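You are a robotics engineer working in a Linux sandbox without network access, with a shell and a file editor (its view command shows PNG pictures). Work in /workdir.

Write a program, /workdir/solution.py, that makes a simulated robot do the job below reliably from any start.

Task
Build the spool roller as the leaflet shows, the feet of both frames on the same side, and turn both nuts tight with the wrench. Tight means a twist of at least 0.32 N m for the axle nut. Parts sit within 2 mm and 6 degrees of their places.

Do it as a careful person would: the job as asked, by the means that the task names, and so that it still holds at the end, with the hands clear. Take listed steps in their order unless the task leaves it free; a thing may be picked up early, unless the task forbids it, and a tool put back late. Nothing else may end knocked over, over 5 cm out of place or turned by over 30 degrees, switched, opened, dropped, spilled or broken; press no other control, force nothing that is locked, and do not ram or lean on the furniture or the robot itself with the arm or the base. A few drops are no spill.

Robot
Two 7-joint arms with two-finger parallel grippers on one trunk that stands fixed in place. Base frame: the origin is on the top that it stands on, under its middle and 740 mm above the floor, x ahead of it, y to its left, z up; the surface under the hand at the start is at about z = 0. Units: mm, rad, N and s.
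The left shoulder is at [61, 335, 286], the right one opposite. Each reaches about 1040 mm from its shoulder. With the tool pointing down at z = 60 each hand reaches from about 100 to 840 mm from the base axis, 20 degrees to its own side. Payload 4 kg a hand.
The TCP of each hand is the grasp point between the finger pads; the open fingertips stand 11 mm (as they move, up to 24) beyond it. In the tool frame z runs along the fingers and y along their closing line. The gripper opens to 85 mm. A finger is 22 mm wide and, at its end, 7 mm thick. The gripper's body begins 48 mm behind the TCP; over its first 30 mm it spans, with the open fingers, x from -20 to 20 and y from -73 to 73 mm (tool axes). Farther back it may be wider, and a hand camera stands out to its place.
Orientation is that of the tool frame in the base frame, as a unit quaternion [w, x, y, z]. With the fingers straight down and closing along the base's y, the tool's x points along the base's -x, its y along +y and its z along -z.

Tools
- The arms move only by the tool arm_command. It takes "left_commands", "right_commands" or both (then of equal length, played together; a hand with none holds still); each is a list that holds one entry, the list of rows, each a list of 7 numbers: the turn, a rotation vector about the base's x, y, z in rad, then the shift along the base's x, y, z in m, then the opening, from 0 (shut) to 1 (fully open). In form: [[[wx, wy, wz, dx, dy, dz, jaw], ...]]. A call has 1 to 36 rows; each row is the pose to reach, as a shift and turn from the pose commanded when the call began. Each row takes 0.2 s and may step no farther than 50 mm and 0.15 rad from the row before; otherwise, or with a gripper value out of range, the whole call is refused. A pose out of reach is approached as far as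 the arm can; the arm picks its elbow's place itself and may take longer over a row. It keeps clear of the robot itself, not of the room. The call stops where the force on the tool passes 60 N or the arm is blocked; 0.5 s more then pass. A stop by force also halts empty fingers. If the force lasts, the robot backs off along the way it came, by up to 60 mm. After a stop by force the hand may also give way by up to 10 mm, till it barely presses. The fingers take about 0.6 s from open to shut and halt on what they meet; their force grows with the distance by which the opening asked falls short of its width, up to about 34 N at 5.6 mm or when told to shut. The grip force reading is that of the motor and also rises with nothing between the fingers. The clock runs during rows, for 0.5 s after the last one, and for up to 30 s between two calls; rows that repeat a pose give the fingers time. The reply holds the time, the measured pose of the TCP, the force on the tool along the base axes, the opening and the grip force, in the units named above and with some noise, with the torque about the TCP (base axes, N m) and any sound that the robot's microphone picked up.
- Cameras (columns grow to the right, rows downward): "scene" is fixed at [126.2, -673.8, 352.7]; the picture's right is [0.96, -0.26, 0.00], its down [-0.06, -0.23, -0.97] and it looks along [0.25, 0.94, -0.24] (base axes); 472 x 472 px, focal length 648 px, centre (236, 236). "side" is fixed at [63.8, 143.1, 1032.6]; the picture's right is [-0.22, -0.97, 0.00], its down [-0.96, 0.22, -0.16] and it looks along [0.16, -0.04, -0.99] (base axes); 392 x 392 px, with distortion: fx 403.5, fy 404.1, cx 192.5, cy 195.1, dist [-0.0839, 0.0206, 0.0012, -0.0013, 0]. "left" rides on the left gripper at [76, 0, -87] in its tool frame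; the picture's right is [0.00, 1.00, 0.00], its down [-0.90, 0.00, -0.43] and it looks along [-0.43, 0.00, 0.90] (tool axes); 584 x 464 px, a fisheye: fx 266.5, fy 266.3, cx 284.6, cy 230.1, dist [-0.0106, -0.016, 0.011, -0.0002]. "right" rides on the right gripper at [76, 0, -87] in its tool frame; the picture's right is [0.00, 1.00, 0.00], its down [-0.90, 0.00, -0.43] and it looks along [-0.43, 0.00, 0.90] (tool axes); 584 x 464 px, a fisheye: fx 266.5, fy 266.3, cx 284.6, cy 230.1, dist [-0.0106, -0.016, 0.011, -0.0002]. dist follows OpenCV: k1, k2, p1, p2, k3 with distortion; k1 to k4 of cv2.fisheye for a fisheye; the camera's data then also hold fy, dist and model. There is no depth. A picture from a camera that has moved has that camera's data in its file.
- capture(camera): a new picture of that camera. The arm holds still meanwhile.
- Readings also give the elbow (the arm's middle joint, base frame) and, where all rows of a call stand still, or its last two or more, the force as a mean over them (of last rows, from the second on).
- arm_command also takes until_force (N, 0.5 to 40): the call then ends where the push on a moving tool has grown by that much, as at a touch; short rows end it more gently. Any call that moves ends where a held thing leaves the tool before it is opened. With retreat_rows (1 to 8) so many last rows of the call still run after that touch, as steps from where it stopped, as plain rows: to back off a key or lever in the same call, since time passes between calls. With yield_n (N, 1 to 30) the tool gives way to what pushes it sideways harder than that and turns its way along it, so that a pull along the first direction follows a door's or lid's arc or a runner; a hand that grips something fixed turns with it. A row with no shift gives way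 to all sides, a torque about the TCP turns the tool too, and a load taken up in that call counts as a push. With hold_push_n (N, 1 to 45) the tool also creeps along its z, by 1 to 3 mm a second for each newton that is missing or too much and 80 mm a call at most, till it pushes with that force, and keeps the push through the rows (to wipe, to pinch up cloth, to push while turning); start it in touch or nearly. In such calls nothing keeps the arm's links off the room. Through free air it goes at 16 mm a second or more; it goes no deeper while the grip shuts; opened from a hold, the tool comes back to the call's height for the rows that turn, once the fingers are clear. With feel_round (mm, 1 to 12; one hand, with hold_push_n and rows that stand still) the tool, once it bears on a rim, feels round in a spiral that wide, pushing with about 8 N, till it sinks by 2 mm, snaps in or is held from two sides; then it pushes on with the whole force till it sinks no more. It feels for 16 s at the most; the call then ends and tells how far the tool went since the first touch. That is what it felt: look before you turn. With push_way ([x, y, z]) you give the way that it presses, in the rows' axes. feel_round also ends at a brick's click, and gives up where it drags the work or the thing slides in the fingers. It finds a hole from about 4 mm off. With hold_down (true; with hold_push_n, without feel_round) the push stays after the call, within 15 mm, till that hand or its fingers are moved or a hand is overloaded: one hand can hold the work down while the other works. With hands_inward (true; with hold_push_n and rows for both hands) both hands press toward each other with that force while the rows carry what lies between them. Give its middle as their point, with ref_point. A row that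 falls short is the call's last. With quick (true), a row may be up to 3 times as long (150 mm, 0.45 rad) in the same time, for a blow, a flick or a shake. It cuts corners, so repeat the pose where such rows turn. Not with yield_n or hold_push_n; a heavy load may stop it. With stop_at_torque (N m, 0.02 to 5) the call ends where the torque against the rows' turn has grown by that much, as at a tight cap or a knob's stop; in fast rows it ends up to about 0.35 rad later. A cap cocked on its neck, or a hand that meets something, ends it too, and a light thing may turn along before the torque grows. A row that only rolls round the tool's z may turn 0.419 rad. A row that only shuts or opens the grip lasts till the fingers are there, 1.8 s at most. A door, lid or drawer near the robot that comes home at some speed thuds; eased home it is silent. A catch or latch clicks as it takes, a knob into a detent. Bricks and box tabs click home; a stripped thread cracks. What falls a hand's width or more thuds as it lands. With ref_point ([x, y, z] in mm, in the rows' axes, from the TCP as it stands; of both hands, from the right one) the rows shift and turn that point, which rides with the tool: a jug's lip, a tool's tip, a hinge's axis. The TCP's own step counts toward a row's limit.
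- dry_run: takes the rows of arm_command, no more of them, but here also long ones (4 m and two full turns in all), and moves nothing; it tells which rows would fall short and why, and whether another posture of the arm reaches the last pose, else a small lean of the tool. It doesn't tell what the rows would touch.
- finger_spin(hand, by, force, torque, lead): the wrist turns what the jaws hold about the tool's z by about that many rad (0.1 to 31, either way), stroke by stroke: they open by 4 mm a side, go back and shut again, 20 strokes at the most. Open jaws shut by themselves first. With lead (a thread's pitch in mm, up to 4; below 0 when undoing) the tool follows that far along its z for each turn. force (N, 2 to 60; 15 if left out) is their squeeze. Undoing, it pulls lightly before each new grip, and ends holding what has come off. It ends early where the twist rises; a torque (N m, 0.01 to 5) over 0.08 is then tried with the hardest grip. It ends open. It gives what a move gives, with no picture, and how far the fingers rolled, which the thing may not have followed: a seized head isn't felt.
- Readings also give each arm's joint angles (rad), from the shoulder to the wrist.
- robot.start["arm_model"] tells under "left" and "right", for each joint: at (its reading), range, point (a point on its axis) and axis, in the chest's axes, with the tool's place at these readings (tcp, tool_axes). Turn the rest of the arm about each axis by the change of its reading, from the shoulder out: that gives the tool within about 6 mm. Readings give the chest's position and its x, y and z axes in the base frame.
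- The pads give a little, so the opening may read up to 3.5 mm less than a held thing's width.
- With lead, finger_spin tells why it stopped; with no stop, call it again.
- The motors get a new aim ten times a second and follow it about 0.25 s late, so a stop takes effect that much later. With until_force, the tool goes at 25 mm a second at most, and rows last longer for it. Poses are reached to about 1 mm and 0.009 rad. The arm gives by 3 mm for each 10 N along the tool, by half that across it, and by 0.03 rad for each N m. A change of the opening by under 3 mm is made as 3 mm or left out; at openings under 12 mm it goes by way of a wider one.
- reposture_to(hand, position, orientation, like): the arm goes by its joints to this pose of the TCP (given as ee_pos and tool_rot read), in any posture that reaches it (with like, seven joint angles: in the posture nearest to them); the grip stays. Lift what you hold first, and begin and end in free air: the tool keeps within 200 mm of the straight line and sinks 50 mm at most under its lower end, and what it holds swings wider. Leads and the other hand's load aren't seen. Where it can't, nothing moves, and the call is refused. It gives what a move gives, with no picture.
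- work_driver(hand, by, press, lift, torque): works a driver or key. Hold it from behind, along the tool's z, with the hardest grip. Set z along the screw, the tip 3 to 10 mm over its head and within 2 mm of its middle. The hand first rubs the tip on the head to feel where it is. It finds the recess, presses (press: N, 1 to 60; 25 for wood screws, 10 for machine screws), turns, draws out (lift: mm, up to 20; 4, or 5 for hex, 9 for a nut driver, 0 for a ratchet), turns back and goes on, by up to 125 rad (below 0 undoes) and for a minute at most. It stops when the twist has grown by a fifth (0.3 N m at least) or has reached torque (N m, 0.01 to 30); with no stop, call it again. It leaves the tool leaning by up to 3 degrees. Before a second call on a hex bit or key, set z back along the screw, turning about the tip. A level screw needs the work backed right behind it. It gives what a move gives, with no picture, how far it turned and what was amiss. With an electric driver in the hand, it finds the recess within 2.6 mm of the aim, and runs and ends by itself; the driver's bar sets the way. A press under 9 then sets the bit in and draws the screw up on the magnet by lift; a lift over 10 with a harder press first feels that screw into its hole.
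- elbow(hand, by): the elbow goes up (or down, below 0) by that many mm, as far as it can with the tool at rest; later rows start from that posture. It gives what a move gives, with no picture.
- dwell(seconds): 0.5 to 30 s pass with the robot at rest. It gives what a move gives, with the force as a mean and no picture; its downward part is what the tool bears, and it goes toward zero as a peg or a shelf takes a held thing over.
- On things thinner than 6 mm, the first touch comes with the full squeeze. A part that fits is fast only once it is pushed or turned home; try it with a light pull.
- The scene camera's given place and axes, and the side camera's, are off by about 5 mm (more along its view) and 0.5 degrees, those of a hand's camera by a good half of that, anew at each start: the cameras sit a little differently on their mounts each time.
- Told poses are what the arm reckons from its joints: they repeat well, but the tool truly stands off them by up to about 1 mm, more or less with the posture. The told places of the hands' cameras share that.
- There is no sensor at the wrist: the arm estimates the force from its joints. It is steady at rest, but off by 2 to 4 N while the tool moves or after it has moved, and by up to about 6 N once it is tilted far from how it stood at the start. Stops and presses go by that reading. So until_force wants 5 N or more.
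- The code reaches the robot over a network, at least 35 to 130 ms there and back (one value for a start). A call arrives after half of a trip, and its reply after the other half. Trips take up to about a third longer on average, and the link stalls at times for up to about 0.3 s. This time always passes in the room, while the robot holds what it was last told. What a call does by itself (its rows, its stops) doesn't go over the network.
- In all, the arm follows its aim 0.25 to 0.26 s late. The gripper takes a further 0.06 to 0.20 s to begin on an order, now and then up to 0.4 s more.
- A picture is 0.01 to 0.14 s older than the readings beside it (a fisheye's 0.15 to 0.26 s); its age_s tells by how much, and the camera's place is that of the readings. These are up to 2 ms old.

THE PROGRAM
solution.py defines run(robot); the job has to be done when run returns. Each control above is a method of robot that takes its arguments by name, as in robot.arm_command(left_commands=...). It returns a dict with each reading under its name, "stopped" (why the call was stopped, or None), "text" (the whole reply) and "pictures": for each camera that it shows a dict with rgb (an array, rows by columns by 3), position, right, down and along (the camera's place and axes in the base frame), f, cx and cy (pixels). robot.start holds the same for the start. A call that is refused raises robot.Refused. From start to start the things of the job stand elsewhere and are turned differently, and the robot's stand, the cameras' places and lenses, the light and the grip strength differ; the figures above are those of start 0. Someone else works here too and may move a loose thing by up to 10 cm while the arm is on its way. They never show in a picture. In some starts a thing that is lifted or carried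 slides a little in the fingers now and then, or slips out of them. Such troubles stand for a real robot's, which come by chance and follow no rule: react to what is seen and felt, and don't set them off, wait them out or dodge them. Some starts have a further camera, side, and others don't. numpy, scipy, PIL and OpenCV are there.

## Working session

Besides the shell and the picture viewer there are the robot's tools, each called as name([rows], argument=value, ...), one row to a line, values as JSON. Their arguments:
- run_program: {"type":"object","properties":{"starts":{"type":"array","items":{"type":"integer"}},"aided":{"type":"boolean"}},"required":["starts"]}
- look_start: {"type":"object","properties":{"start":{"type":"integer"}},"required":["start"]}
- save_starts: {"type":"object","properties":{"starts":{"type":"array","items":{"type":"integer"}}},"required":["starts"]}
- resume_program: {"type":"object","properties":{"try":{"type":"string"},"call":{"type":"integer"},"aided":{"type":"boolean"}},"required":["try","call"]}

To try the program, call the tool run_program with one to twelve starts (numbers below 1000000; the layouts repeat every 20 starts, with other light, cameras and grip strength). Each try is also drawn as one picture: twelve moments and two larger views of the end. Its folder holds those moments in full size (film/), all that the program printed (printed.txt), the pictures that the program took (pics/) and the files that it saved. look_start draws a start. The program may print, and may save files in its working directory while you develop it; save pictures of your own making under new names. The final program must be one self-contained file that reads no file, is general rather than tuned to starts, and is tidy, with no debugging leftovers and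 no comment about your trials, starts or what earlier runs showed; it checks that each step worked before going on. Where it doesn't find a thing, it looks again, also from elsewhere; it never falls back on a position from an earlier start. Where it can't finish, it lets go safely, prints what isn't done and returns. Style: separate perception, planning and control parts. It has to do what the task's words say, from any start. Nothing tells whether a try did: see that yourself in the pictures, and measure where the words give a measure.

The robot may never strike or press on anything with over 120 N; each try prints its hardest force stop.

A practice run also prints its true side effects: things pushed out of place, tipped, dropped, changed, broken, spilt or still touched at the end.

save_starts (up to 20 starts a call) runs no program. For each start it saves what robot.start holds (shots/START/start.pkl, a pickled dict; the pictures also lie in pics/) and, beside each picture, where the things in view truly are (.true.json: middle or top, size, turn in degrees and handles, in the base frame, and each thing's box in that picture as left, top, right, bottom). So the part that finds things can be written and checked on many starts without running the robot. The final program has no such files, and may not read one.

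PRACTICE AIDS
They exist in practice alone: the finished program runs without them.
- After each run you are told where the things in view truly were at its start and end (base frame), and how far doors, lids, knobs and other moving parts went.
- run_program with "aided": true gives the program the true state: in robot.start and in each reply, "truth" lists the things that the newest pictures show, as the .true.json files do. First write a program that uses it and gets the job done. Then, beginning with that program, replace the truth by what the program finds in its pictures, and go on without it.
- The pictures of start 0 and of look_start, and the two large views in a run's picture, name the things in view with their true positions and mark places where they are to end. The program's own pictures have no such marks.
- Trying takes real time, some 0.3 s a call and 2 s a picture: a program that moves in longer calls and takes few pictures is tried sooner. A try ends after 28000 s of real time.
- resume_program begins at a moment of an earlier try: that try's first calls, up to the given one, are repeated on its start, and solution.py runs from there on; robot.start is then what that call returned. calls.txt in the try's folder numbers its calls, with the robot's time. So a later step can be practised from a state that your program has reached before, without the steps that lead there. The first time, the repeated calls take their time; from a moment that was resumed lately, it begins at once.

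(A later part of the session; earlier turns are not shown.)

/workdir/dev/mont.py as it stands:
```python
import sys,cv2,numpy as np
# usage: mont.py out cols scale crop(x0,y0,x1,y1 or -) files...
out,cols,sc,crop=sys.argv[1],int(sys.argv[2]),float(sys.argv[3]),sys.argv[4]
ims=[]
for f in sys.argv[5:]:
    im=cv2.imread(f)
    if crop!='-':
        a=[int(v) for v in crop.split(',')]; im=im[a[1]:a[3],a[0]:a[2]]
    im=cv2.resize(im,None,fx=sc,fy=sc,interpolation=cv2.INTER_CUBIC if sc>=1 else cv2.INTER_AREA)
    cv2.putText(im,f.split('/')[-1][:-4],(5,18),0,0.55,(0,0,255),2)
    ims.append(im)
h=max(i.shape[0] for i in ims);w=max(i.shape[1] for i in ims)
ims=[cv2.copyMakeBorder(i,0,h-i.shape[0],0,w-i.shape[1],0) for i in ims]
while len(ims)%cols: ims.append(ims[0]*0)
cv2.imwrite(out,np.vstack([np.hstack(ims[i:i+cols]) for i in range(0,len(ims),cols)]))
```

View /tmp/a.png

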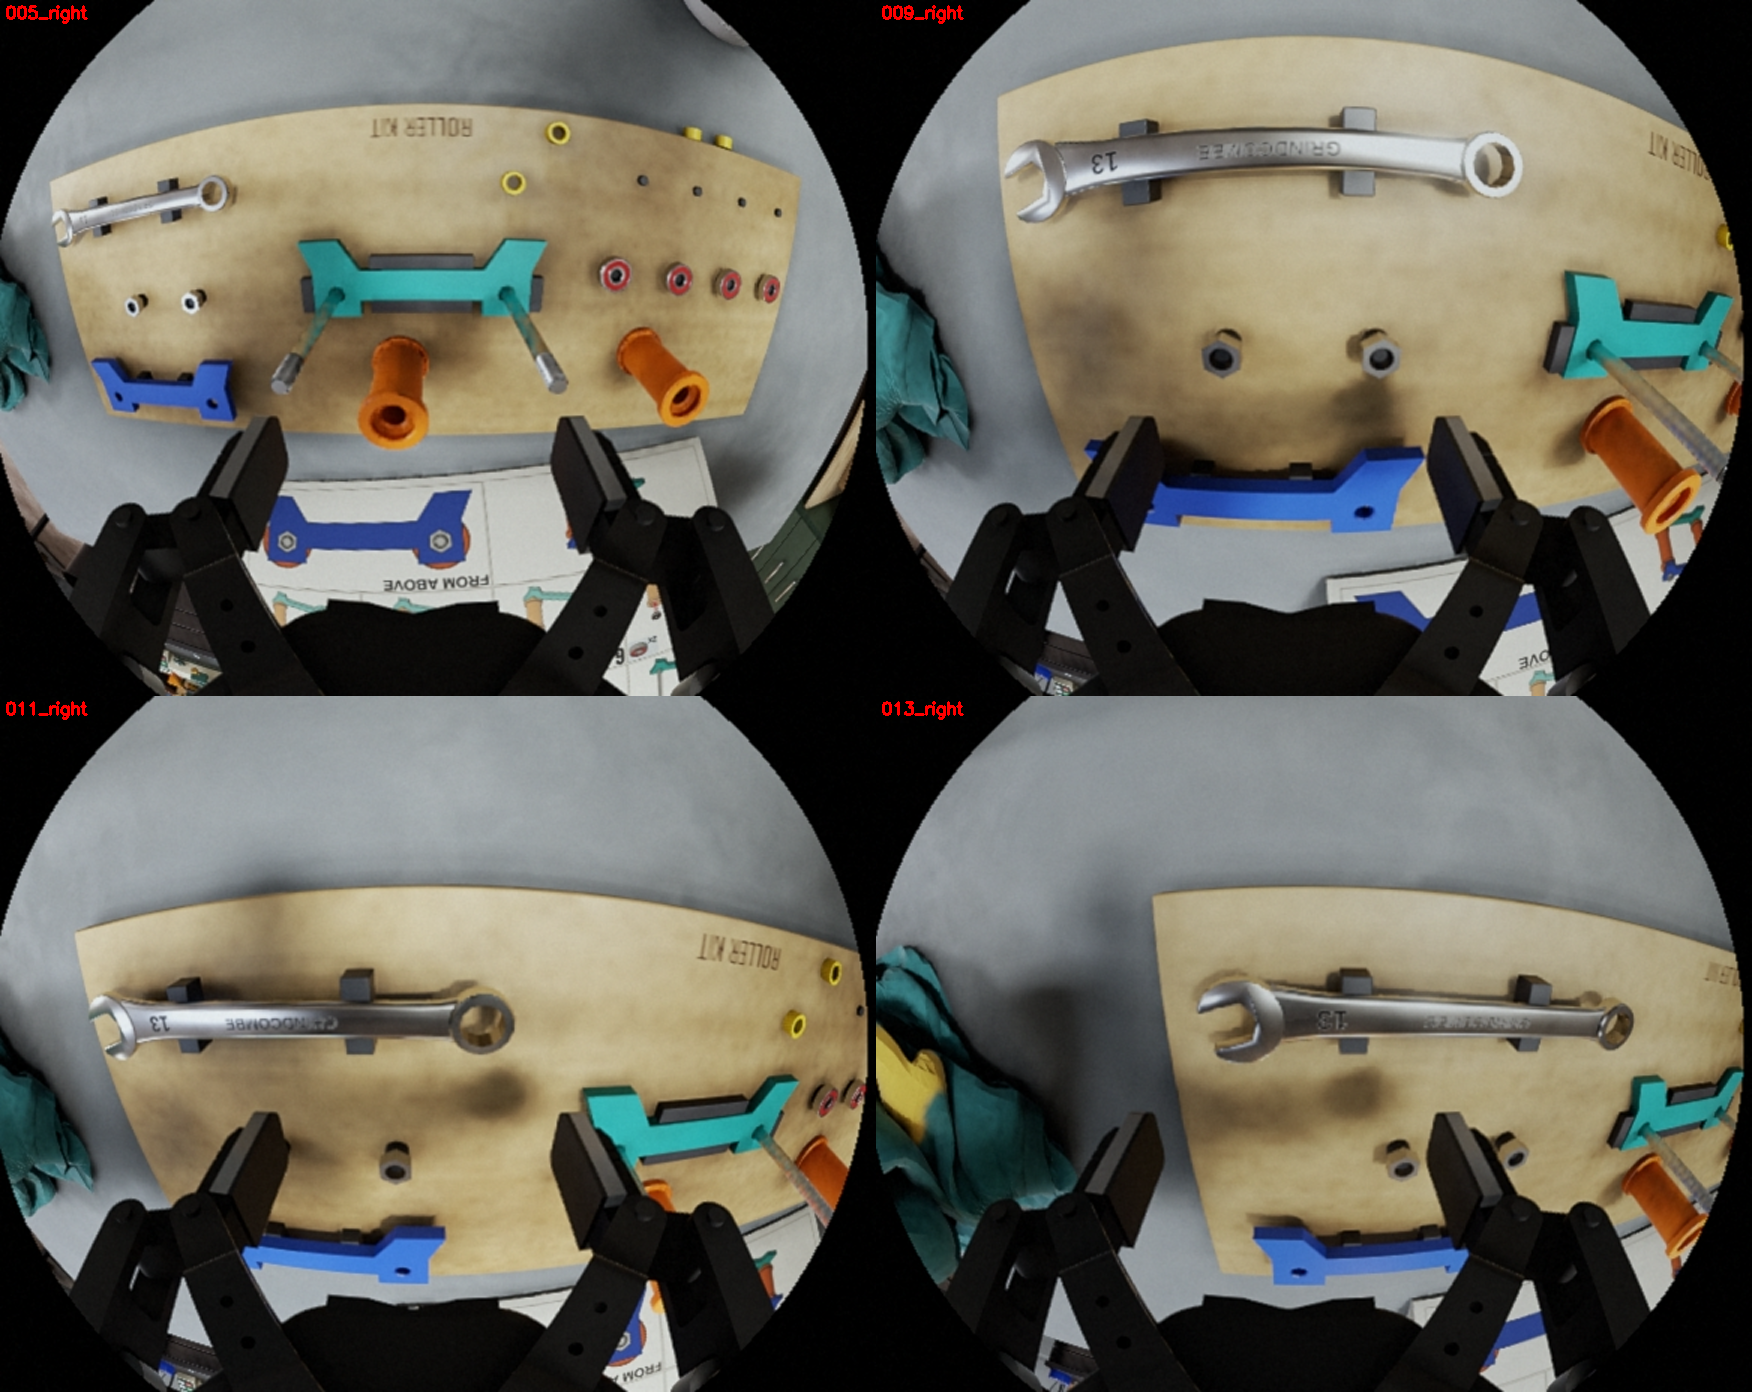

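View /tmp/b.png

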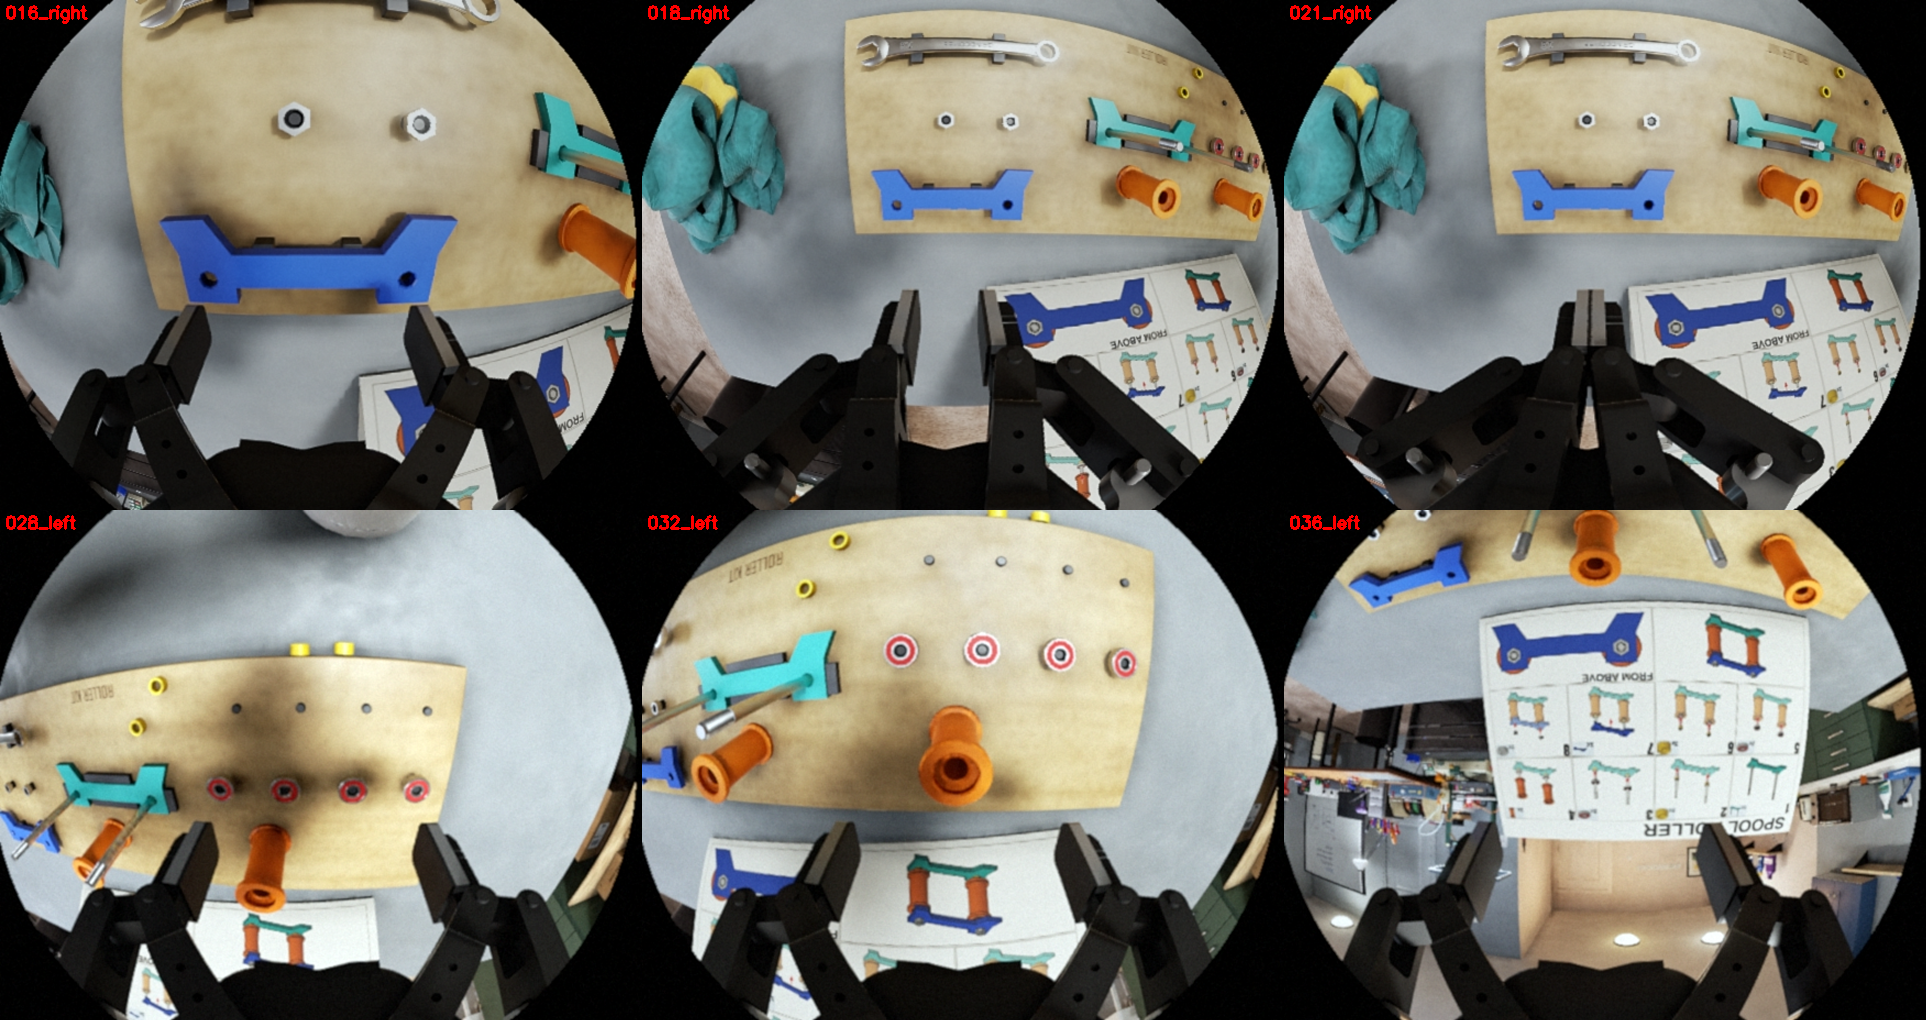

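```bash
cd /workdir; cat > dev/cam.py <<'E'
import json,cv2,numpy as np
def load(f):
    d=json.load(open(f[:-4]+'.json')); d={k:(np.array(v) if isinstance(v,list) else v) for k,v in d.items()}
    d['rgb']=cv2.imread(f)[...,::-1].copy(); return d
def project(d,P):
    A=np.array([d['right'],d['down'],d['along']]); q=(np.asarray(P,float)-d['position'])@A.T
    r=np.hypot(q[...,0],q[...,1]); th=np.arctan2(r,q[...,2]); k=d['dist']; t2=th*th
    s=th*(1+t2*(k[0]+t2*(k[1]+t2*(k[2]+t2*k[3]))))/np.maximum(r,1e-9)
    return np.stack([d['cx']+d['f']*q[...,0]*s,d['cy']+d['fy']*q[...,1]*s],-1)
def ortho(d,c,half,z,res,grid=0):
    xs=np.arange(-half[0],half[0],res)+c[0]; ys=np.arange(-half[1],half[1],res)+c[1]
    X,Y=np.meshgrid(xs,ys,indexing='ij'); uv=project(d,np.stack([X,Y,X*0+z],-1)).astype(np.float32)
    im=cv2.remap(d['rgb'][...,::-1].copy(),uv[...,0],uv[...,1],cv2.INTER_CUBIC)
    if grid:
        for x in np.arange(np.ceil(xs[0]/grid)*grid,xs[-1],grid):
            i=int(round((x-xs[0])/res)); im[i,::4]=(0,0,255); cv2.putText(im,'%d'%x,(0,i),0,0.4,(0,0,0),1)
        for y in np.arange(np.ceil(ys[0]/grid)*grid,ys[-1],grid):
            i=int(round((y-ys[0])/res)); im[::4,i]=(0,0,255); cv2.putText(im,'%d'%y,(i,10),0,0.4,(0,0,0),1)
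    return im
E
cd dev; python3 -c "
from cam import *
P='/workdir/runs/003_start0/pics/'
a=ortho(load(P+'016_right.png'),(350,-90),(60,100),32,0.14,10)
b=ortho(load(P+'009_right.png'),(237,-85),(25,100),31,0.14,10)
c=ortho(load(P+'005_right.png'),(296,110),(35,100),22,0.14,10)
cv2.imwrite('/tmp/a.png',np.vstack([a,b,c]))
"
```

```text
(no output)
```

View /tmp/a.png

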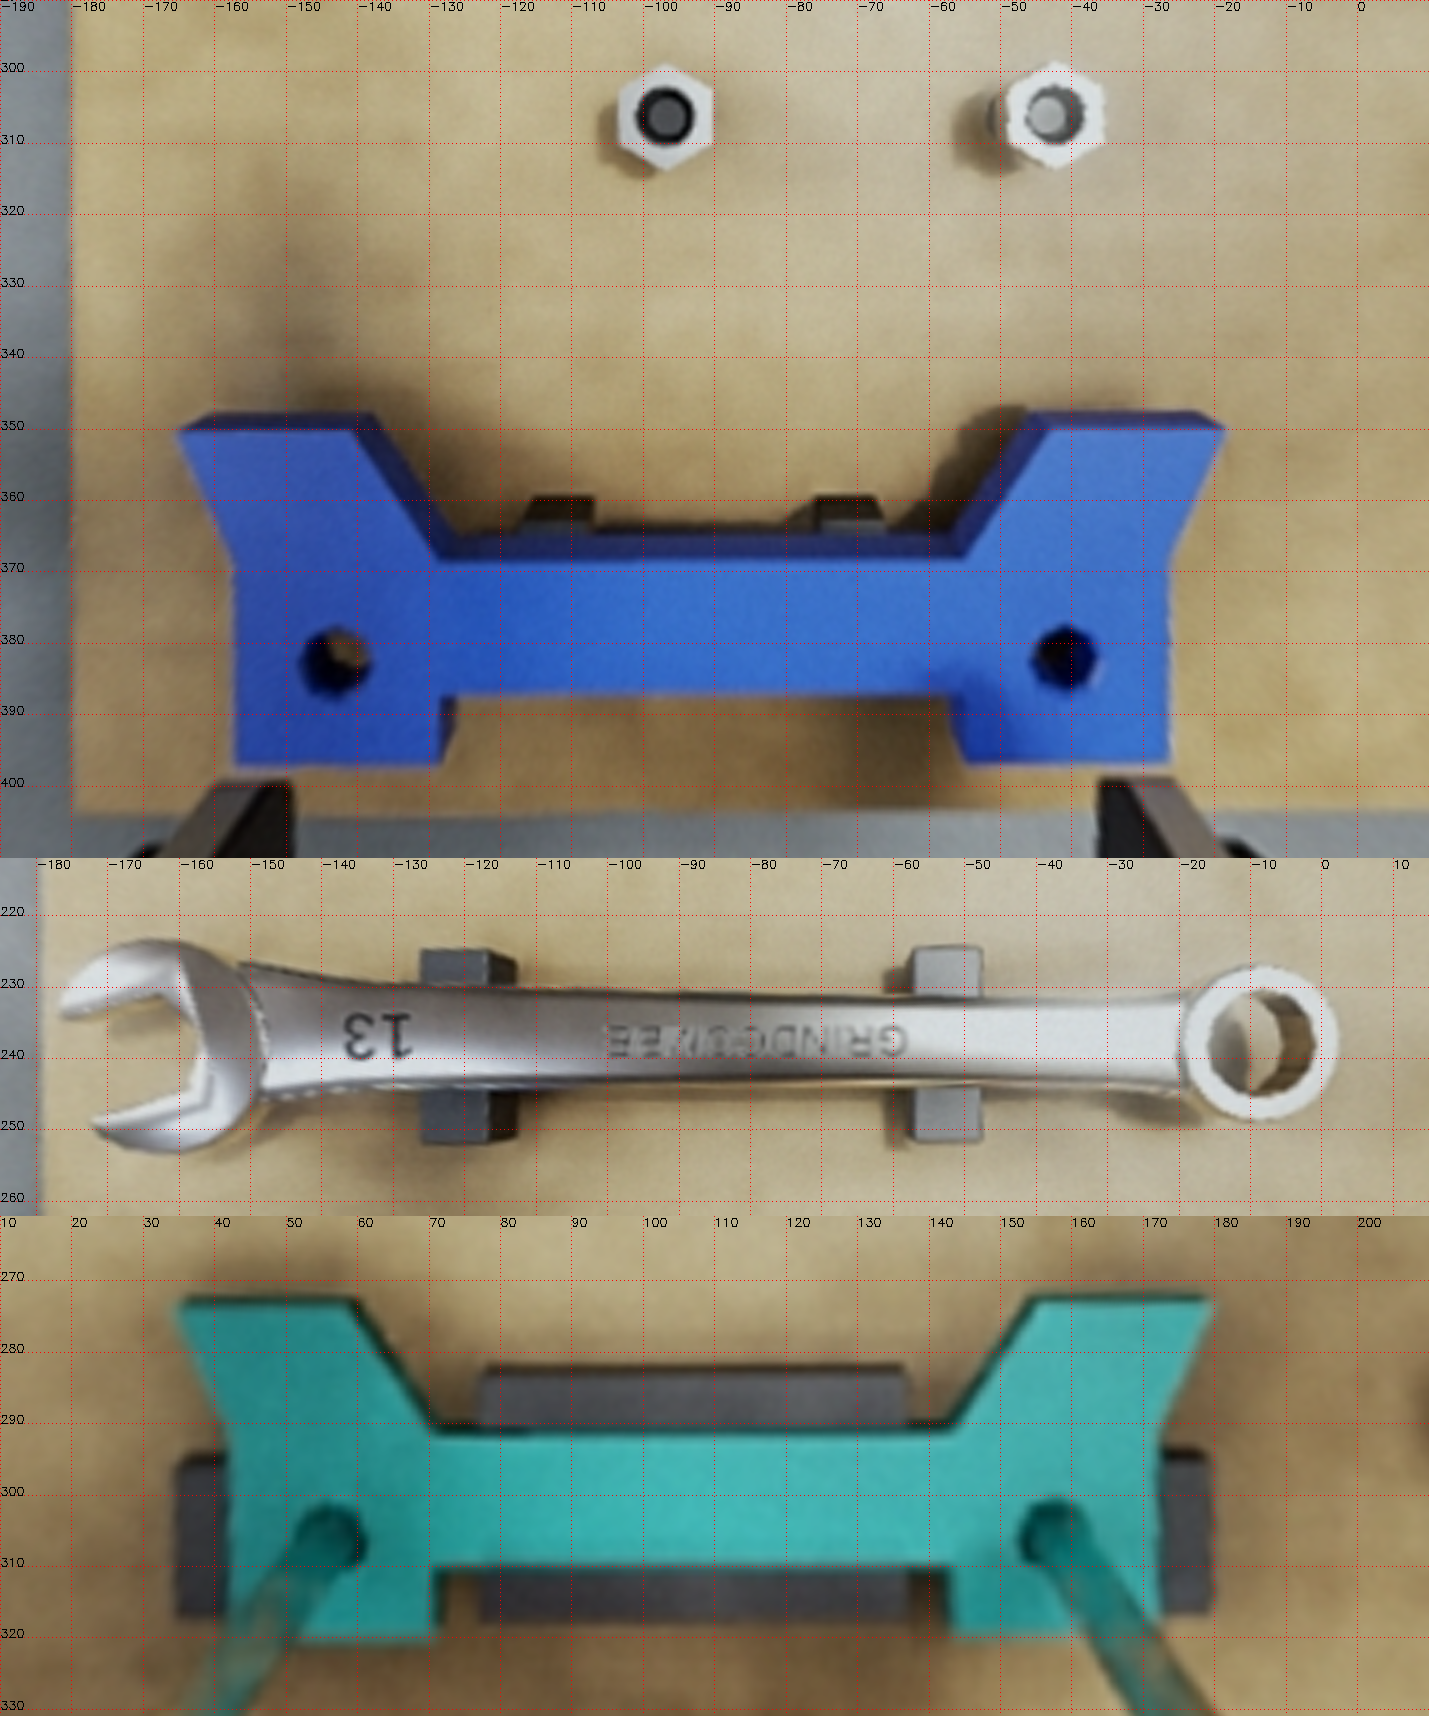

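```bash
cd /workdir; python3 -c "
import pickle,numpy as np
from scipy.spatial.transform import Rotation as Rot
np.set_printoptions(suppress=True,precision=3,linewidth=200)
for s in range(0,20,2):
    st=pickle.load(open(f'shots/{s}/start.pkl','rb'))
    for h in ['left','right']:
        q=st[h+'_tool_rot'];R=Rot.from_quat([q[1],q[2],q[3],q[0]]).as_matrix();d=st['pictures'][h]
        print(s,h,R.T@(d['position']-st[h+'_ee_pos']),R.T@d['along'],R.T@d['right'],d['f'],d['cx'],d['cy'],d['dist'],d['rgb'].shape,np.round(st[h+'_joint angles'],2),q,st['arm_model'][h]['point'][0])
"
cd runs/003_start0; ls film; python3 /workdir/dev/mont.py /tmp/a.png 1 0.6 - film.png
```

```text
0 left [ 75.97    0.852 -85.748] [-0.43  -0.     0.903] [0.001 1.    0.   ] 266.5 284.6 230.1 [-0.011 -0.016  0.011 -0.   ] (464, 584, 3) [ 0.12  0.17  0.63  1.59 -0.1   1.42 -2.62] [-0.001, -0.001, 1.0, 0.0] [60.0, 330.0, -128.3]
0 right [ 76.3   1.1 -86.3] [-0.429  0.001  0.903] [0.001 1.    0.   ] 266.5 284.6 230.1 [-0.011 -0.016  0.011 -0.   ] (464, 584, 3) [ 0.8   0.38 -0.01  1.49  0.    1.26  2.34] [0.0, 0.0, 1.0, 0.0] [60.0, -330.0, -128.3]
2 left [ 75.6     0.272 -86.2  ] [-0.431  0.     0.902] [0.002 1.    0.001] 266.5 284.6 230.1 [-0.011 -0.016  0.011 -0.   ] (464, 584, 3) [-0.1   0.36 -0.73  1.62  0.25  1.26  2.46] [0.0, 0.0, 1.0, 0.001] [60.0, 330.0, -128.3]
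2 right [ 75.899   0.352 -86.3  ] [-0.431  0.001  0.902] [-0.     1.    -0.001] 266.5 284.6 230.1 [-0.011 -0.016  0.011 -0.   ] (464, 584, 3) [-0.32  0.32 -0.99  1.45  0.27  1.51  2.48] [0.0, -0.001, 1.0, 0.0] [60.0, -330.0, -128.3]
4 left [ 76.9   0.6 -86.3] [-0.43   0.001  0.903] [ 0.     1.    -0.001] 266.5 284.6 230.1 [-0.011 -0.016  0.011 -0.   ] (464, 584, 3) [ 0.06  0.29 -0.52  1.44  0.14  1.45  2.56] [0.0, 0.0, 1.0, 0.0] [60.0, 330.0, -128.3]
4 right [ 77.201   0.246 -86.5  ] [-0.431  0.001  0.902] [ 0.001  1.    -0.   ] 266.5 284.6 230.1 [-0.011 -0.016  0.011 -0.   ] (464, 584, 3) [-0.01  0.38 -0.65  1.62  0.24  1.22  2.45] [0.0, 0.001, 1.0, 0.0] [60.0, -330.0, -128.3]
6 left [ 76.9   0.7 -85.8] [-0.431  0.     0.902] [-0.001  1.    -0.001] 266.5 284.6 230.1 [-0.011 -0.016  0.011 -0.   ] (464, 584, 3) [ 0.82  0.54  0.23  0.92 -0.12  1.69  2.5 ] [0.0, 0.0, 1.0, 0.0] [60.0, 330.0, -128.3]
6 right [ 77.2   0.5 -86.6] [-0.431  0.001  0.902] [-0.001  1.    -0.001] 266.5 284.6 230.1 [-0.011 -0.016  0.011 -0.   ] (464, 584, 3) [-0.04  0.49  0.66  1.41 -0.3   1.35 -2.43] [0.0, 0.0, 1.0, 0.0] [60.0, -330.0, -128.3]
8 left [ 77.1   0.3 -86. ] [-0.43  -0.001  0.903] [-0.002  1.     0.   ] 266.5 284.6 230.1 [-0.011 -0.016  0.011 -0.   ] (464, 584, 3) [ 0.19  0.22  0.75  1.49 -0.15  1.48 -2.59] [0.0, 0.0, 1.0, 0.0] [60.0, 330.0, -128.3]
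8 right [ 77.172  -0.382 -86.247] [-0.431 -0.     0.903] [0. 1. 0.] 266.5 284.6 230.1 [-0.011 -0.016  0.011 -0.   ] (464, 584, 3) [ 0.92  0.43  0.08  1.17 -0.03  1.54  2.3 ] [-0.001, 0.001, 1.0, 0.001] [60.0, -330.0, -128.3]
10 left [ 76.2  -0.6 -85.8] [-0.43   0.001  0.903] [ 0.001  1.    -0.001] 266.5 284.6 230.1 [-0.011 -0.016  0.011 -0.   ] (464, 584, 3) [-0.03  0.31 -0.64  1.51  0.19  1.38  2.52] [0.0, 0.0, 1.0, 0.0] [60.0, 330.0, -128.3]
10 right [ 75.855  -0.475 -86.805] [-0.429  0.001  0.903] [ 0.001  1.    -0.   ] 266.5 284.6 230.1 [-0.011 -0.016  0.011 -0.   ] (464, 584, 3) [-0.39  0.32 -1.03  1.54  0.28  1.43  2.49] [0.002, -0.001, 1.0, 0.001] [60.0, -330.0, -128.3]
12 left [ 77.    0.4 -86.2] [-0.429 -0.     0.903] [0.001 1.    0.   ] 266.5 284.6 230.1 [-0.011 -0.016  0.011 -0.   ] (464, 584, 3) [ 1.77 -0.46  1.14  1.8   0.42  1.55  2.46] [0.0, 0.0, 1.0, 0.0] [60.0, 330.0, -128.3]
12 right [ 76.9     0.254 -86.2  ] [-0.429 -0.001  0.903] [-0.001  1.     0.   ] 266.5 284.6 230.1 [-0.011 -0.016  0.011 -0.   ] (464, 584, 3) [0.84 0.4  0.   1.31 0.   1.43 2.3 ] [0.0, -0.001, 1.0, 0.0] [60.0, -330.0, -128.3]
14 left [ 76.6  -0.6 -85.9] [-0.43   0.     0.903] [ 0.  1. -0.] 266.5 284.6 230.1 [-0.011 -0.016  0.011 -0.   ] (464, 584, 3) [-0.06  0.22 -0.54  1.61  0.12  1.34  2.66] [0.0, 0.0, 1.0, 0.0] [60.0, 330.0, -128.3]
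14 right [ 76.126  -0.752 -86.452] [-0.429  0.001  0.903] [ 0.001  1.    -0.001] 266.5 284.6 230.1 [-0.011 -0.016  0.011 -0.   ] (464, 584, 3) [-0.6   0.61 -1.37  1.44  0.59  1.56  2.41] [0.001, 0.001, 1.0, 0.0] [60.0, -330.0, -128.3]
16 left [ 76.03    0.848 -85.952] [-0.43  -0.001  0.903] [0.001 1.    0.001] 266.5 284.6 230.1 [-0.011 -0.016  0.011 -0.   ] (464, 584, 3) [ 0.17  0.43 -0.54  1.51  0.22  1.26  2.4 ] [0.001, 0.001, 1.0, 0.0] [60.0, 330.0, -128.3]
16 right [ 77.629   0.871 -85.654] [-0.43  -0.002  0.903] [-0.     1.     0.002] 266.5 284.6 230.1 [-0.011 -0.016  0.011 -0.   ] (464, 584, 3) [-0.73  0.31 -1.35  1.53  0.3   1.54  2.52] [0.001, 0.0, 1.0, 0.001] [60.0, -330.0, -128.3]
18 left [ 75.8  -0.5 -86.2] [-0.43  -0.001  0.903] [0.001 1.    0.001] 266.5 284.6 230.1 [-0.011 -0.016  0.011 -0.   ] (464, 584, 3) [ 0.4   0.3   0.86  1.44 -0.22  1.51 -2.68] [0.0, 0.0, 1.0, 0.0] [60.0, 330.0, -128.3]
18 right [ 75.799  -0.452 -86.6  ] [-0.43  -0.001  0.903] [0.001 1.    0.001] 266.5 284.6 230.1 [-0.011 -0.016  0.011 -0.   ] (464, 584, 3) [ 0.76  0.3  -0.    1.33  0.    1.52  2.38] [0.0, 0.001, 1.0, 0.0] [60.0, -330.0, -128.3]
00_0s.png
01_5s.png
02_5s.png
03_11s.png
04_11s.png
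05_16s.png
06_16s.png
07_22s.png
08_22s.png
09_30s.png
10_30s.png
11_30s.png
```

View /workdir/runs/003_start0/film.png

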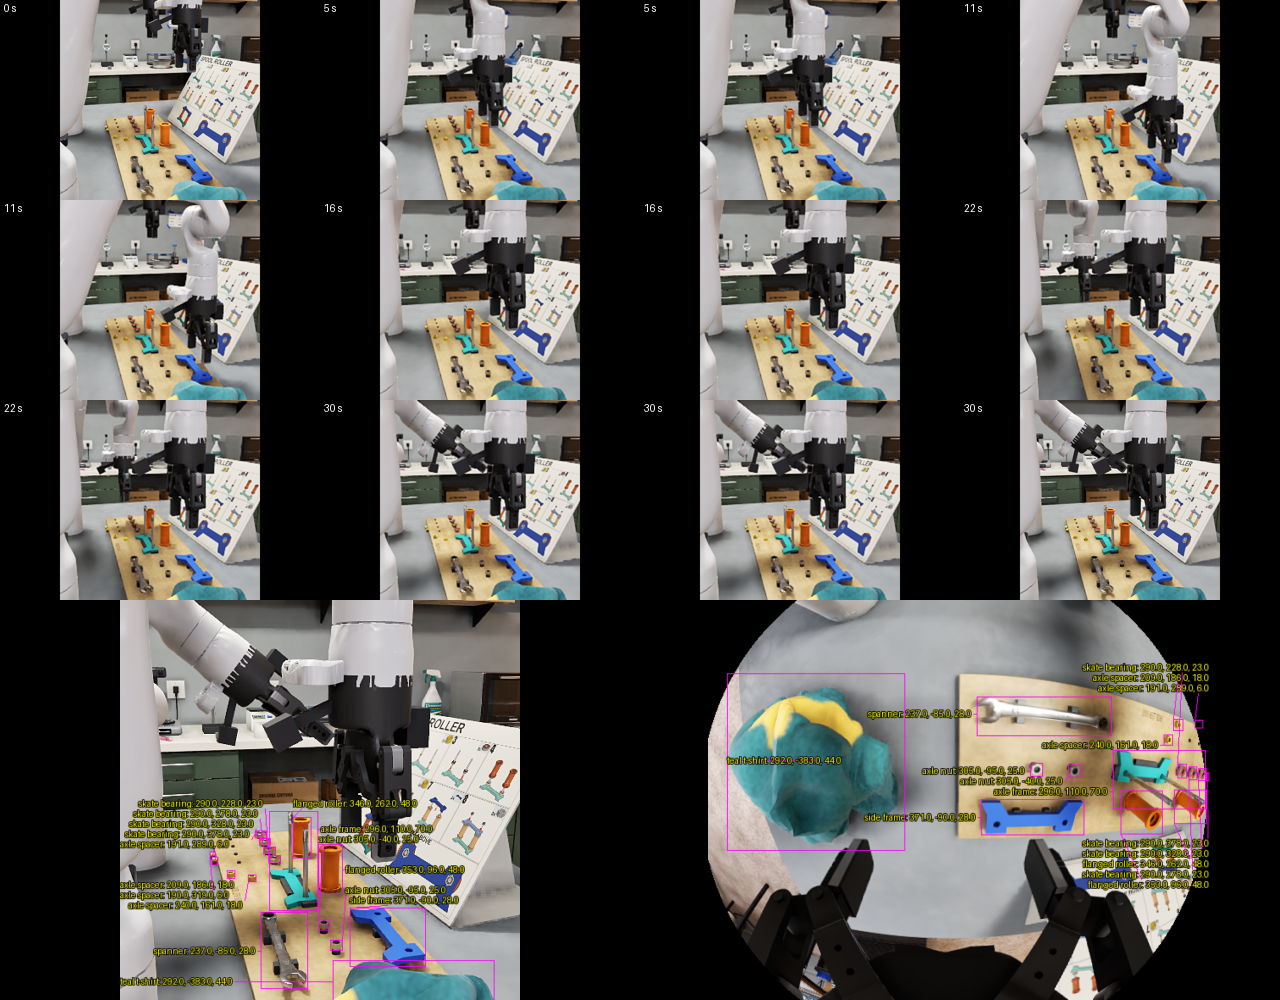

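```bash
cd /workdir; cat > dev/xlib.py <<'E'
import numpy as np, time, pickle, os, json
from scipy.spatial.transform import Rotation as Rot
np.set_printoptions(suppress=True,precision=2,linewidth=200)
def q2R(q): return Rot.from_quat([q[1],q[2],q[3],q[0]]).as_matrix()
DOWN=np.diag([-1.,1,-1])
def Rz(a): return Rot.from_rotvec([0,0,a]).as_matrix()
def Ry(a): return Rot.from_rotvec([0,a,0]).as_matrix()
def tip(w): return 11+np.sqrt(57.5**2-(w/2-5.6)**2)-44.1
class H:
    def __init__(s,robot,h):
        s.robot,s.h=robot,h; s.jaw=min(1,robot.start[h+'_gripper_width']/85.); s.take(robot.start); s.sync()
    def take(s,r):
        s.r=r; s.p=np.array(r[s.h+'_ee_pos']); s.R=q2R(r[s.h+'_tool_rot']); s.w=r[s.h+'_gripper_width']; s.f=np.array(r[s.h+'_wrist_force'])
    def sync(s): s.cp,s.cR=s.p.copy(),s.R.copy()
    def show(s,tag):
        r=s.r; extra=[l for l in r['text'].split('\n') if not l.startswith(('t:','left_','right_','chest','left joints','right joints'))]
        print(tag,s.h[0],'t',r['t'],s.p,'F',s.f,'T',r[s.h+'_wrist_torque'],'w',s.w,r[s.h+'_finger_force'],'j7',r[s.h+'_joint angles'][6],r['stopped'] or '',extra or '')
    def move(s,p=None,R=None,jaw=None,step=40,settle=1,tag='',**k):
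        p=s.cp if p is None else np.array(p,float); R=s.cR if R is None else R
        if jaw is not None: s.jaw=jaw
        d=p-s.cp; w=Rot.from_matrix(R@s.cR.T).as_rotvec()
        n=int(max(1,np.ceil(np.linalg.norm(d)/step),np.ceil(np.linalg.norm(w)/0.14)))
        rows=[list(w*i/n)+list(d*i/n/1000)+[s.jaw] for i in list(range(1,n+1))+[n]*settle]
        r=s.robot.arm_command(**{s.h+'_commands':[rows]},**k); s.take(r)
        if r['stopped'] or 'hold_push_n' in k or 'yield_n' in k or np.linalg.norm(s.p-p)>5: s.sync()
        else: s.cp,s.cR=p.copy(),R.copy()
        if tag: s.show(tag)
        return r
    def rel(s,d,**k): return s.move(s.cp+np.array(d,float),**k)
    def grip(s,w,tag=''): return s.move(jaw=w/85.,settle=0,tag=tag)
    def cap(s,c=None):
        r=s.robot.capture(camera=c or s.h); d=r['pictures'][c or s.h]
        with open('caps.jsonl','a') as f: f.write(json.dumps(dict(taken=str(r.get('taken')),h=s.h,p=list(s.p),R=s.R.tolist(),w=s.w,cam=list(map(float,d['position'])),j=list(s.r[s.h+'_joint angles'])))+'\n')
        if 'truth' in r: s.truth=r['truth']
        return d
def things(tr,name): return [t for t in (tr['things'] if isinstance(tr,dict) else tr) if t['name']==name]
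E
cat > dev/x1.py <<'E'
def run(robot):
    R=H(robot,'right'); L=H(robot,'left')
    L.move([400,400,300]); 
    A=np.array([305.,-40]); B=np.array([305.,60])
    def pick(x,y,ztip,w,yaw=0):
        R.move([x,y,190],Rz(yaw)@DOWN,jaw=(w+14)/85)
        R.move([x,y,ztip+tip(w)+30],settle=2); R.cap()
        R.move([x,y,ztip+tip(w)],step=15,tag='down'); R.grip(0,'grip'); R.rel([0,0,25],step=12);R.move([x,y,R.cp[2]+130],tag='up')
    def put(a,below,w,depth,yaw=0):
        # below: lowest point of part beyond TCP
        R.move([*a,max(R.cp[2],126+below+25)],Rz(yaw)@DOWN); R.move([*a,126+below+4],step=15,settle=2,tag='over'); R.cap()
        r=R.rel([0,0,-14],step=3,until_force=6,tag='ins')
        if r['stopped']:
            R.move(settle=3,hold_push_n=10,feel_round=3,tag='feel')
        R.cap()
        R.move([*R.cp[:2],depth],step=5,until_force=10,tag='slide'); R.cap()
        R.grip(w+12,'open'); R.move([*R.cp[:2],190],settle=2); R.cap(); print([(t['name'],t['centre'],t['tilt']) for t in R.truth if 'tilt' in t and np.hypot(*(np.array(t['centre'][:2])-a))<15])
    pick(247,29,16,13); put(A,tip(13)+2,13,84)
    pick(290,128,21,22); put(A,tip(22)+2,22,84)
    pick(368,-77,60,36); put(A,tip(36)+46,36,96)
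    pick(290,178,22.5,22); put(A,tip(22)+3.5,22,115)
    R.cap('scene')
E
cat dev/xlib.py dev/x1.py > solution.py
```

```text
(no output)
```

run_program(starts=[17], aided=true)

```text
start 17: the program ran to its end; ended at 92 s after 71 calls; force stops 0; side effects: sr roller2 is still touched; picture: runs/004_start17/film.png
truly, at the start (base frame, mm): axle spacer middle [230.0, 280.0, 18.0], turned -90.0 degrees; axle spacer middle [206.0, 115.0, 18.0], turned 168.0 degrees; skate bearing middle [290.0, 278.0, 23.0], turned -90.0 degrees; skate bearing middle [290.0, 228.0, 23.0], turned -90.0 degrees; flanged roller middle [402.0, 108.0, 48.0], turned 37.0 degrees; axle spacer middle [200.0, -34.0, 18.0], turned 39.0 degrees; axle spacer middle [247.0, 29.0, 18.0], turned -17.0 degrees; skate bearing middle [290.0, 178.0, 23.0], turned -90.0 degrees; skate bearing middle [290.0, 128.0, 23.0], turned -90.0 degrees; flanged roller middle [368.0, -77.0, 48.0], turned -3.0 degrees; side frame middle [371.0, -190.0, 28.0], turned -90.0 degrees; axle nut middle [305.0, -140.0, 25.0], turned -90.0 degrees; axle nut middle [305.0, -195.0, 25.0], turned -90.0 degrees; axle frame middle [296.0, 10.0, 70.0], turned -90.0 degrees; roller leaflet middle [550.0, 83.0, 133.0], turned -93.0 degrees; roller kit board middle [305.0, 10.0, 13.0], turned -90.0 degrees
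truly, at the end (base frame, mm): axle spacer middle [214.0, 496.0, 18.0], turned -89.0 degrees; axle spacer middle [193.0, 337.0, 18.0], turned 169.0 degrees; skate bearing middle [274.0, 494.0, 23.0], turned -89.0 degrees; skate bearing middle [275.0, 444.0, 23.0], turned -89.0 degrees; flanged roller middle [389.0, 328.0, 48.0], turned 38.0 degrees; axle spacer middle [190.0, 188.0, 18.0], turned 41.0 degrees; axle spacer middle [293.0, 176.0, 26.0], turned -14.0 degrees; skate bearing middle [275.0, 394.0, 23.0], turned -89.0 degrees; skate bearing middle [293.0, 176.0, 49.0], turned -92.0 degrees; flanged roller middle [307.0, -41.0, 191.0], turned 0.0 degrees; side frame middle [363.0, 34.0, 28.0], turned -89.0 degrees; axle nut middle [295.0, 75.0, 25.0], turned -89.0 degrees; axle nut middle [296.0, 20.0, 25.0], turned -89.0 degrees; spanner middle [229.0, 36.0, 28.0], turned -89.0 degrees; roller leaflet middle [550.0, 83.0, 133.0], turned -93.0 degrees; axle frame middle [284.0, 226.0, 70.0], turned -90.0 degrees
, -0.6, -3.7]']
slide r t 52.9 [304.7 -40.6 133.1] F [0.1 0.8 0. ] T [0.02, -0.17, 0.27] w 22.0 32.0 j7 2.075 stopped in row 6 (right hand): the force on the tool changed by as much as was asked; the commanded pose now lies on the row's line, as far along as the tool got ["stopped in row 6 (right hand): the force on the tool changed by as much as was asked; the commanded pose now lies on the row's line, as far along as the tool got"]
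open r t 53.9 [304.3 -42.7 133.1] F [-0.5  0.6  1.9] T [-0.14, -0.24, 0.28] w 33.7 0.0 j7 2.073  
[('axle spacer', [305.0, -40.0, 26.0], 0), ('skate bearing', [305.0, -40.0, 108.0], 0)]
down r t 59.0 [367.5 -79.2  83.4] F [-0.8  0.6  1.1] T [-0.04, -0.35, 0.27] w 49.7 0.0 j7 2.222  
grip r t 60.6 [367.6 -78.9  83.6] F [-0.6  0.3  0.8] T [0.0, -0.32, 0.27] w 35.6 31.6 j7 2.222  
up r t 63.6 [367.3 -78.6 238.9] F [ 0.2 -0.6 -1.1] T [0.11, -0.08, 0.05] w 35.6 31.4 j7 2.323  
over r t 66.3 [304.9 -41.8 199.4] F [1.2 0.1 1.5] T [0.05, 0.11, 0.32] w 35.6 31.6 j7 2.121  
ins r t 68.1 [304.8 -41.8 185.1] F [ 0.3 -0.4  1.6] T [-0.02, 0.01, 0.32] w 35.6 31.9 j7 2.107  
slide r t 69.6 [305.6 -41.  174.6] F [ 0.8 -1.5  2.5] T [0.11, -0.07, 0.26] w 35.6 31.4 j7 2.096 stopped in row 5 (right hand): the force on the tool changed by as much as was asked; the commanded pose now lies on the row's line, as far along as the tool got ["stopped in row 5 (right hand): the force on the tool changed by as much as was asked; the commanded pose now lies on the row's line, as far along as the tool got"]
open r t 70.6 [305.1 -42.3 174.9] F [ 1.2 -0.9  2.4] T [0.02, 0.05, 0.22] w 48.4 0.0 j7 2.098  
[('axle spacer', [305.0, -40.0, 26.0], 0), ('skate bearing', [305.0, -40.0, 108.0], 1), ('flanged roller', [306.0, -41.0, 139.0], 1)]
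down r t 77.5 [294.4 181.7  77.9] F [ -2.1 -15.2  49.3] T [0.19, -0.01, 0.15] w 38.0 5.3 j7 1.758  
grip r t 78.4 [294.5 180.7  77.6] F [ -1.1 -13.4  49.5] T [-0.54, 0.05, 0.12] w 36.4 28.7 j7 1.754  
up r t 81.3 [287.  176.8 203.9] F [-0.5  0.2  0.9] T [-0.08, -0.09, 0.15] w 36.4 28.7 j7 1.808  
over r t 85.0 [304.9 -40.5 157.2] F [-0.3  0.2  1.8] T [-0.08, -0.25, 0.08] w 36.4 28.9 j7 2.082  
ins r t 86.8 [304.5 -40.4 142.8] F [-0.2 -0.3  0.6] T [-0.05, -0.24, 0.24] w 36.4 29.0 j7 2.066  
slide r t 88.8 [304.8 -40.6 114.1] F [ 0.  -0.3  2.2] T [0.04, -0.13, 0.29] w 36.4 28.9 j7 2.032  
open r t 90.1 [304.8 -40.5 114.1] F [-0.2 -0.2  2.3] T [0.01, -0.14, 0.29] w 36.0 16.2 j7 2.032  
[('flanged roller', [307.0, -41.0, 191.0], 2)]
```

```bash
cd /workdir; cut -c1-230 runs/004_start17/printed.txt | head -22; cd runs/004_start17/pics; ls *.png | tr '\n' ' '; python3 /workdir/dev/mont.py /tmp/a.png 5 1.5 170,160,410,400 $(ls *_right.png | sed -n 2,16p)
```

```text
down r t 6.3 [246.7  29.5  40.4] F [ 0.1 -1.7  1.6] T [0.08, 0.06, 0.27] w 27.2 0.1 j7 1.775  
grip r t 7.4 [246.5  28.6  40.2] F [ 0.4 -1.3  1.4] T [0.05, 0.1, 0.23] w 12.4 31.6 j7 1.775  
up r t 10.4 [247.   28.8 196. ] F [-1.1 -0.9 -0.4] T [0.2, -0.27, 0.13] w 12.4 32.3 j7 1.901  
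over r t 13.3 [305.2 -40.4 156.7] F [-0.5  0.8  0.8] T [0.09, -0.13, 0.28] w 12.4 31.3 j7 2.11  
ins r t 15.1 [304.9 -40.1 142.2] F [-0.3  0.4  1. ] T [0.14, -0.09, 0.22] w 12.4 31.7 j7 2.096  
slide r t 18.3 [305.1 -40.2  83.5] F [-0.1  0.8  1.2] T [-0.14, -0.04, 0.16] w 12.4 31.7 j7 2.053  
open r t 19.3 [305.2 -40.2  83.5] F [-0.2  0.8  1.2] T [-0.12, -0.07, 0.16] w 24.8 0.0 j7 2.053  
[('axle spacer', [306.0, -40.0, 26.0], 0)]
down r t 25.4 [290.5 127.5  45.2] F [0.6 0.1 0.6] T [0.08, -0.02, 0.31] w 35.6 0.1 j7 1.815  
grip r t 26.5 [290.5 127.5  45.2] F [0.4 0.  0.5] T [0.09, -0.06, 0.31] w 22.0 31.8 j7 1.815  
up r t 29.4 [290.2 128.2 200.3] F [ 0.1  0.5 -0.6] T [-0.02, -0.27, 0.17] w 22.0 31.7 j7 1.878  
over r t 32.7 [305.  -39.8 155.8] F [0.2 0.2 2.1] T [0.08, 0.06, 0.17] w 22.0 32.3 j7 2.11  
ins r t 34.2 [305.7 -39.6 150.6] F [-0.5 -0.4  2.6] T [0.14, 0.0, 0.11] w 22.0 31.4 j7 2.105 stopped in row 4 (right hand): the force on the tool changed by as much as was asked; the commanded pose now lies on the row's line, as f
feel r t 51.2 [305.  -40.2 147. ] F [0.6 1.3 8.9] T [-0.08, -0.01, 0.13] w 22.0 32.1 j7 2.07  ['the right tool went since the first touch: [-0.9, -0.6, -3.7]']
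slide r t 52.9 [304.7 -40.6 133.1] F [0.1 0.8 0. ] T [0.02, -0.17, 0.27] w 22.0 32.0 j7 2.075 stopped in row 6 (right hand): the force on the tool changed by as much as was asked; the commanded pose now lies on the row's line, as 
open r t 53.9 [304.3 -42.7 133.1] F [-0.5  0.6  1.9] T [-0.14, -0.24, 0.28] w 33.7 0.0 j7 2.073  
[('axle spacer', [305.0, -40.0, 26.0], 0), ('skate bearing', [305.0, -40.0, 108.0], 0)]
down r t 59.0 [367.5 -79.2  83.4] F [-0.8  0.6  1.1] T [-0.04, -0.35, 0.27] w 49.7 0.0 j7 2.222  
grip r t 60.6 [367.6 -78.9  83.6] F [-0.6  0.3  0.8] T [0.0, -0.32, 0.27] w 35.6 31.6 j7 2.222  
up r t 63.6 [367.3 -78.6 238.9] F [ 0.2 -0.6 -1.1] T [0.11, -0.08, 0.05] w 35.6 31.4 j7 2.323  
over r t 66.3 [304.9 -41.8 199.4] F [1.2 0.1 1.5] T [0.05, 0.11, 0.32] w 35.6 31.6 j7 2.121  
ins r t 68.1 [304.8 -41.8 185.1] F [ 0.3 -0.4  1.6] T [-0.02, 0.01, 0.32] w 35.6 31.9 j7 2.107  
000_left.png 000_right.png 000_scene.png 000_side.png 004_right.png 013_right.png 015_right.png 018_right.png 021_right.png 025_right.png 033_right.png 037_right.png 039_right.png 042_right.png 046_right.png 054_right.png 057_right.png 059_right.png 062_right.png 066_right.png 075_right.png 077_right.png 079_right.png 083_right.png 084_scene.png 
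```

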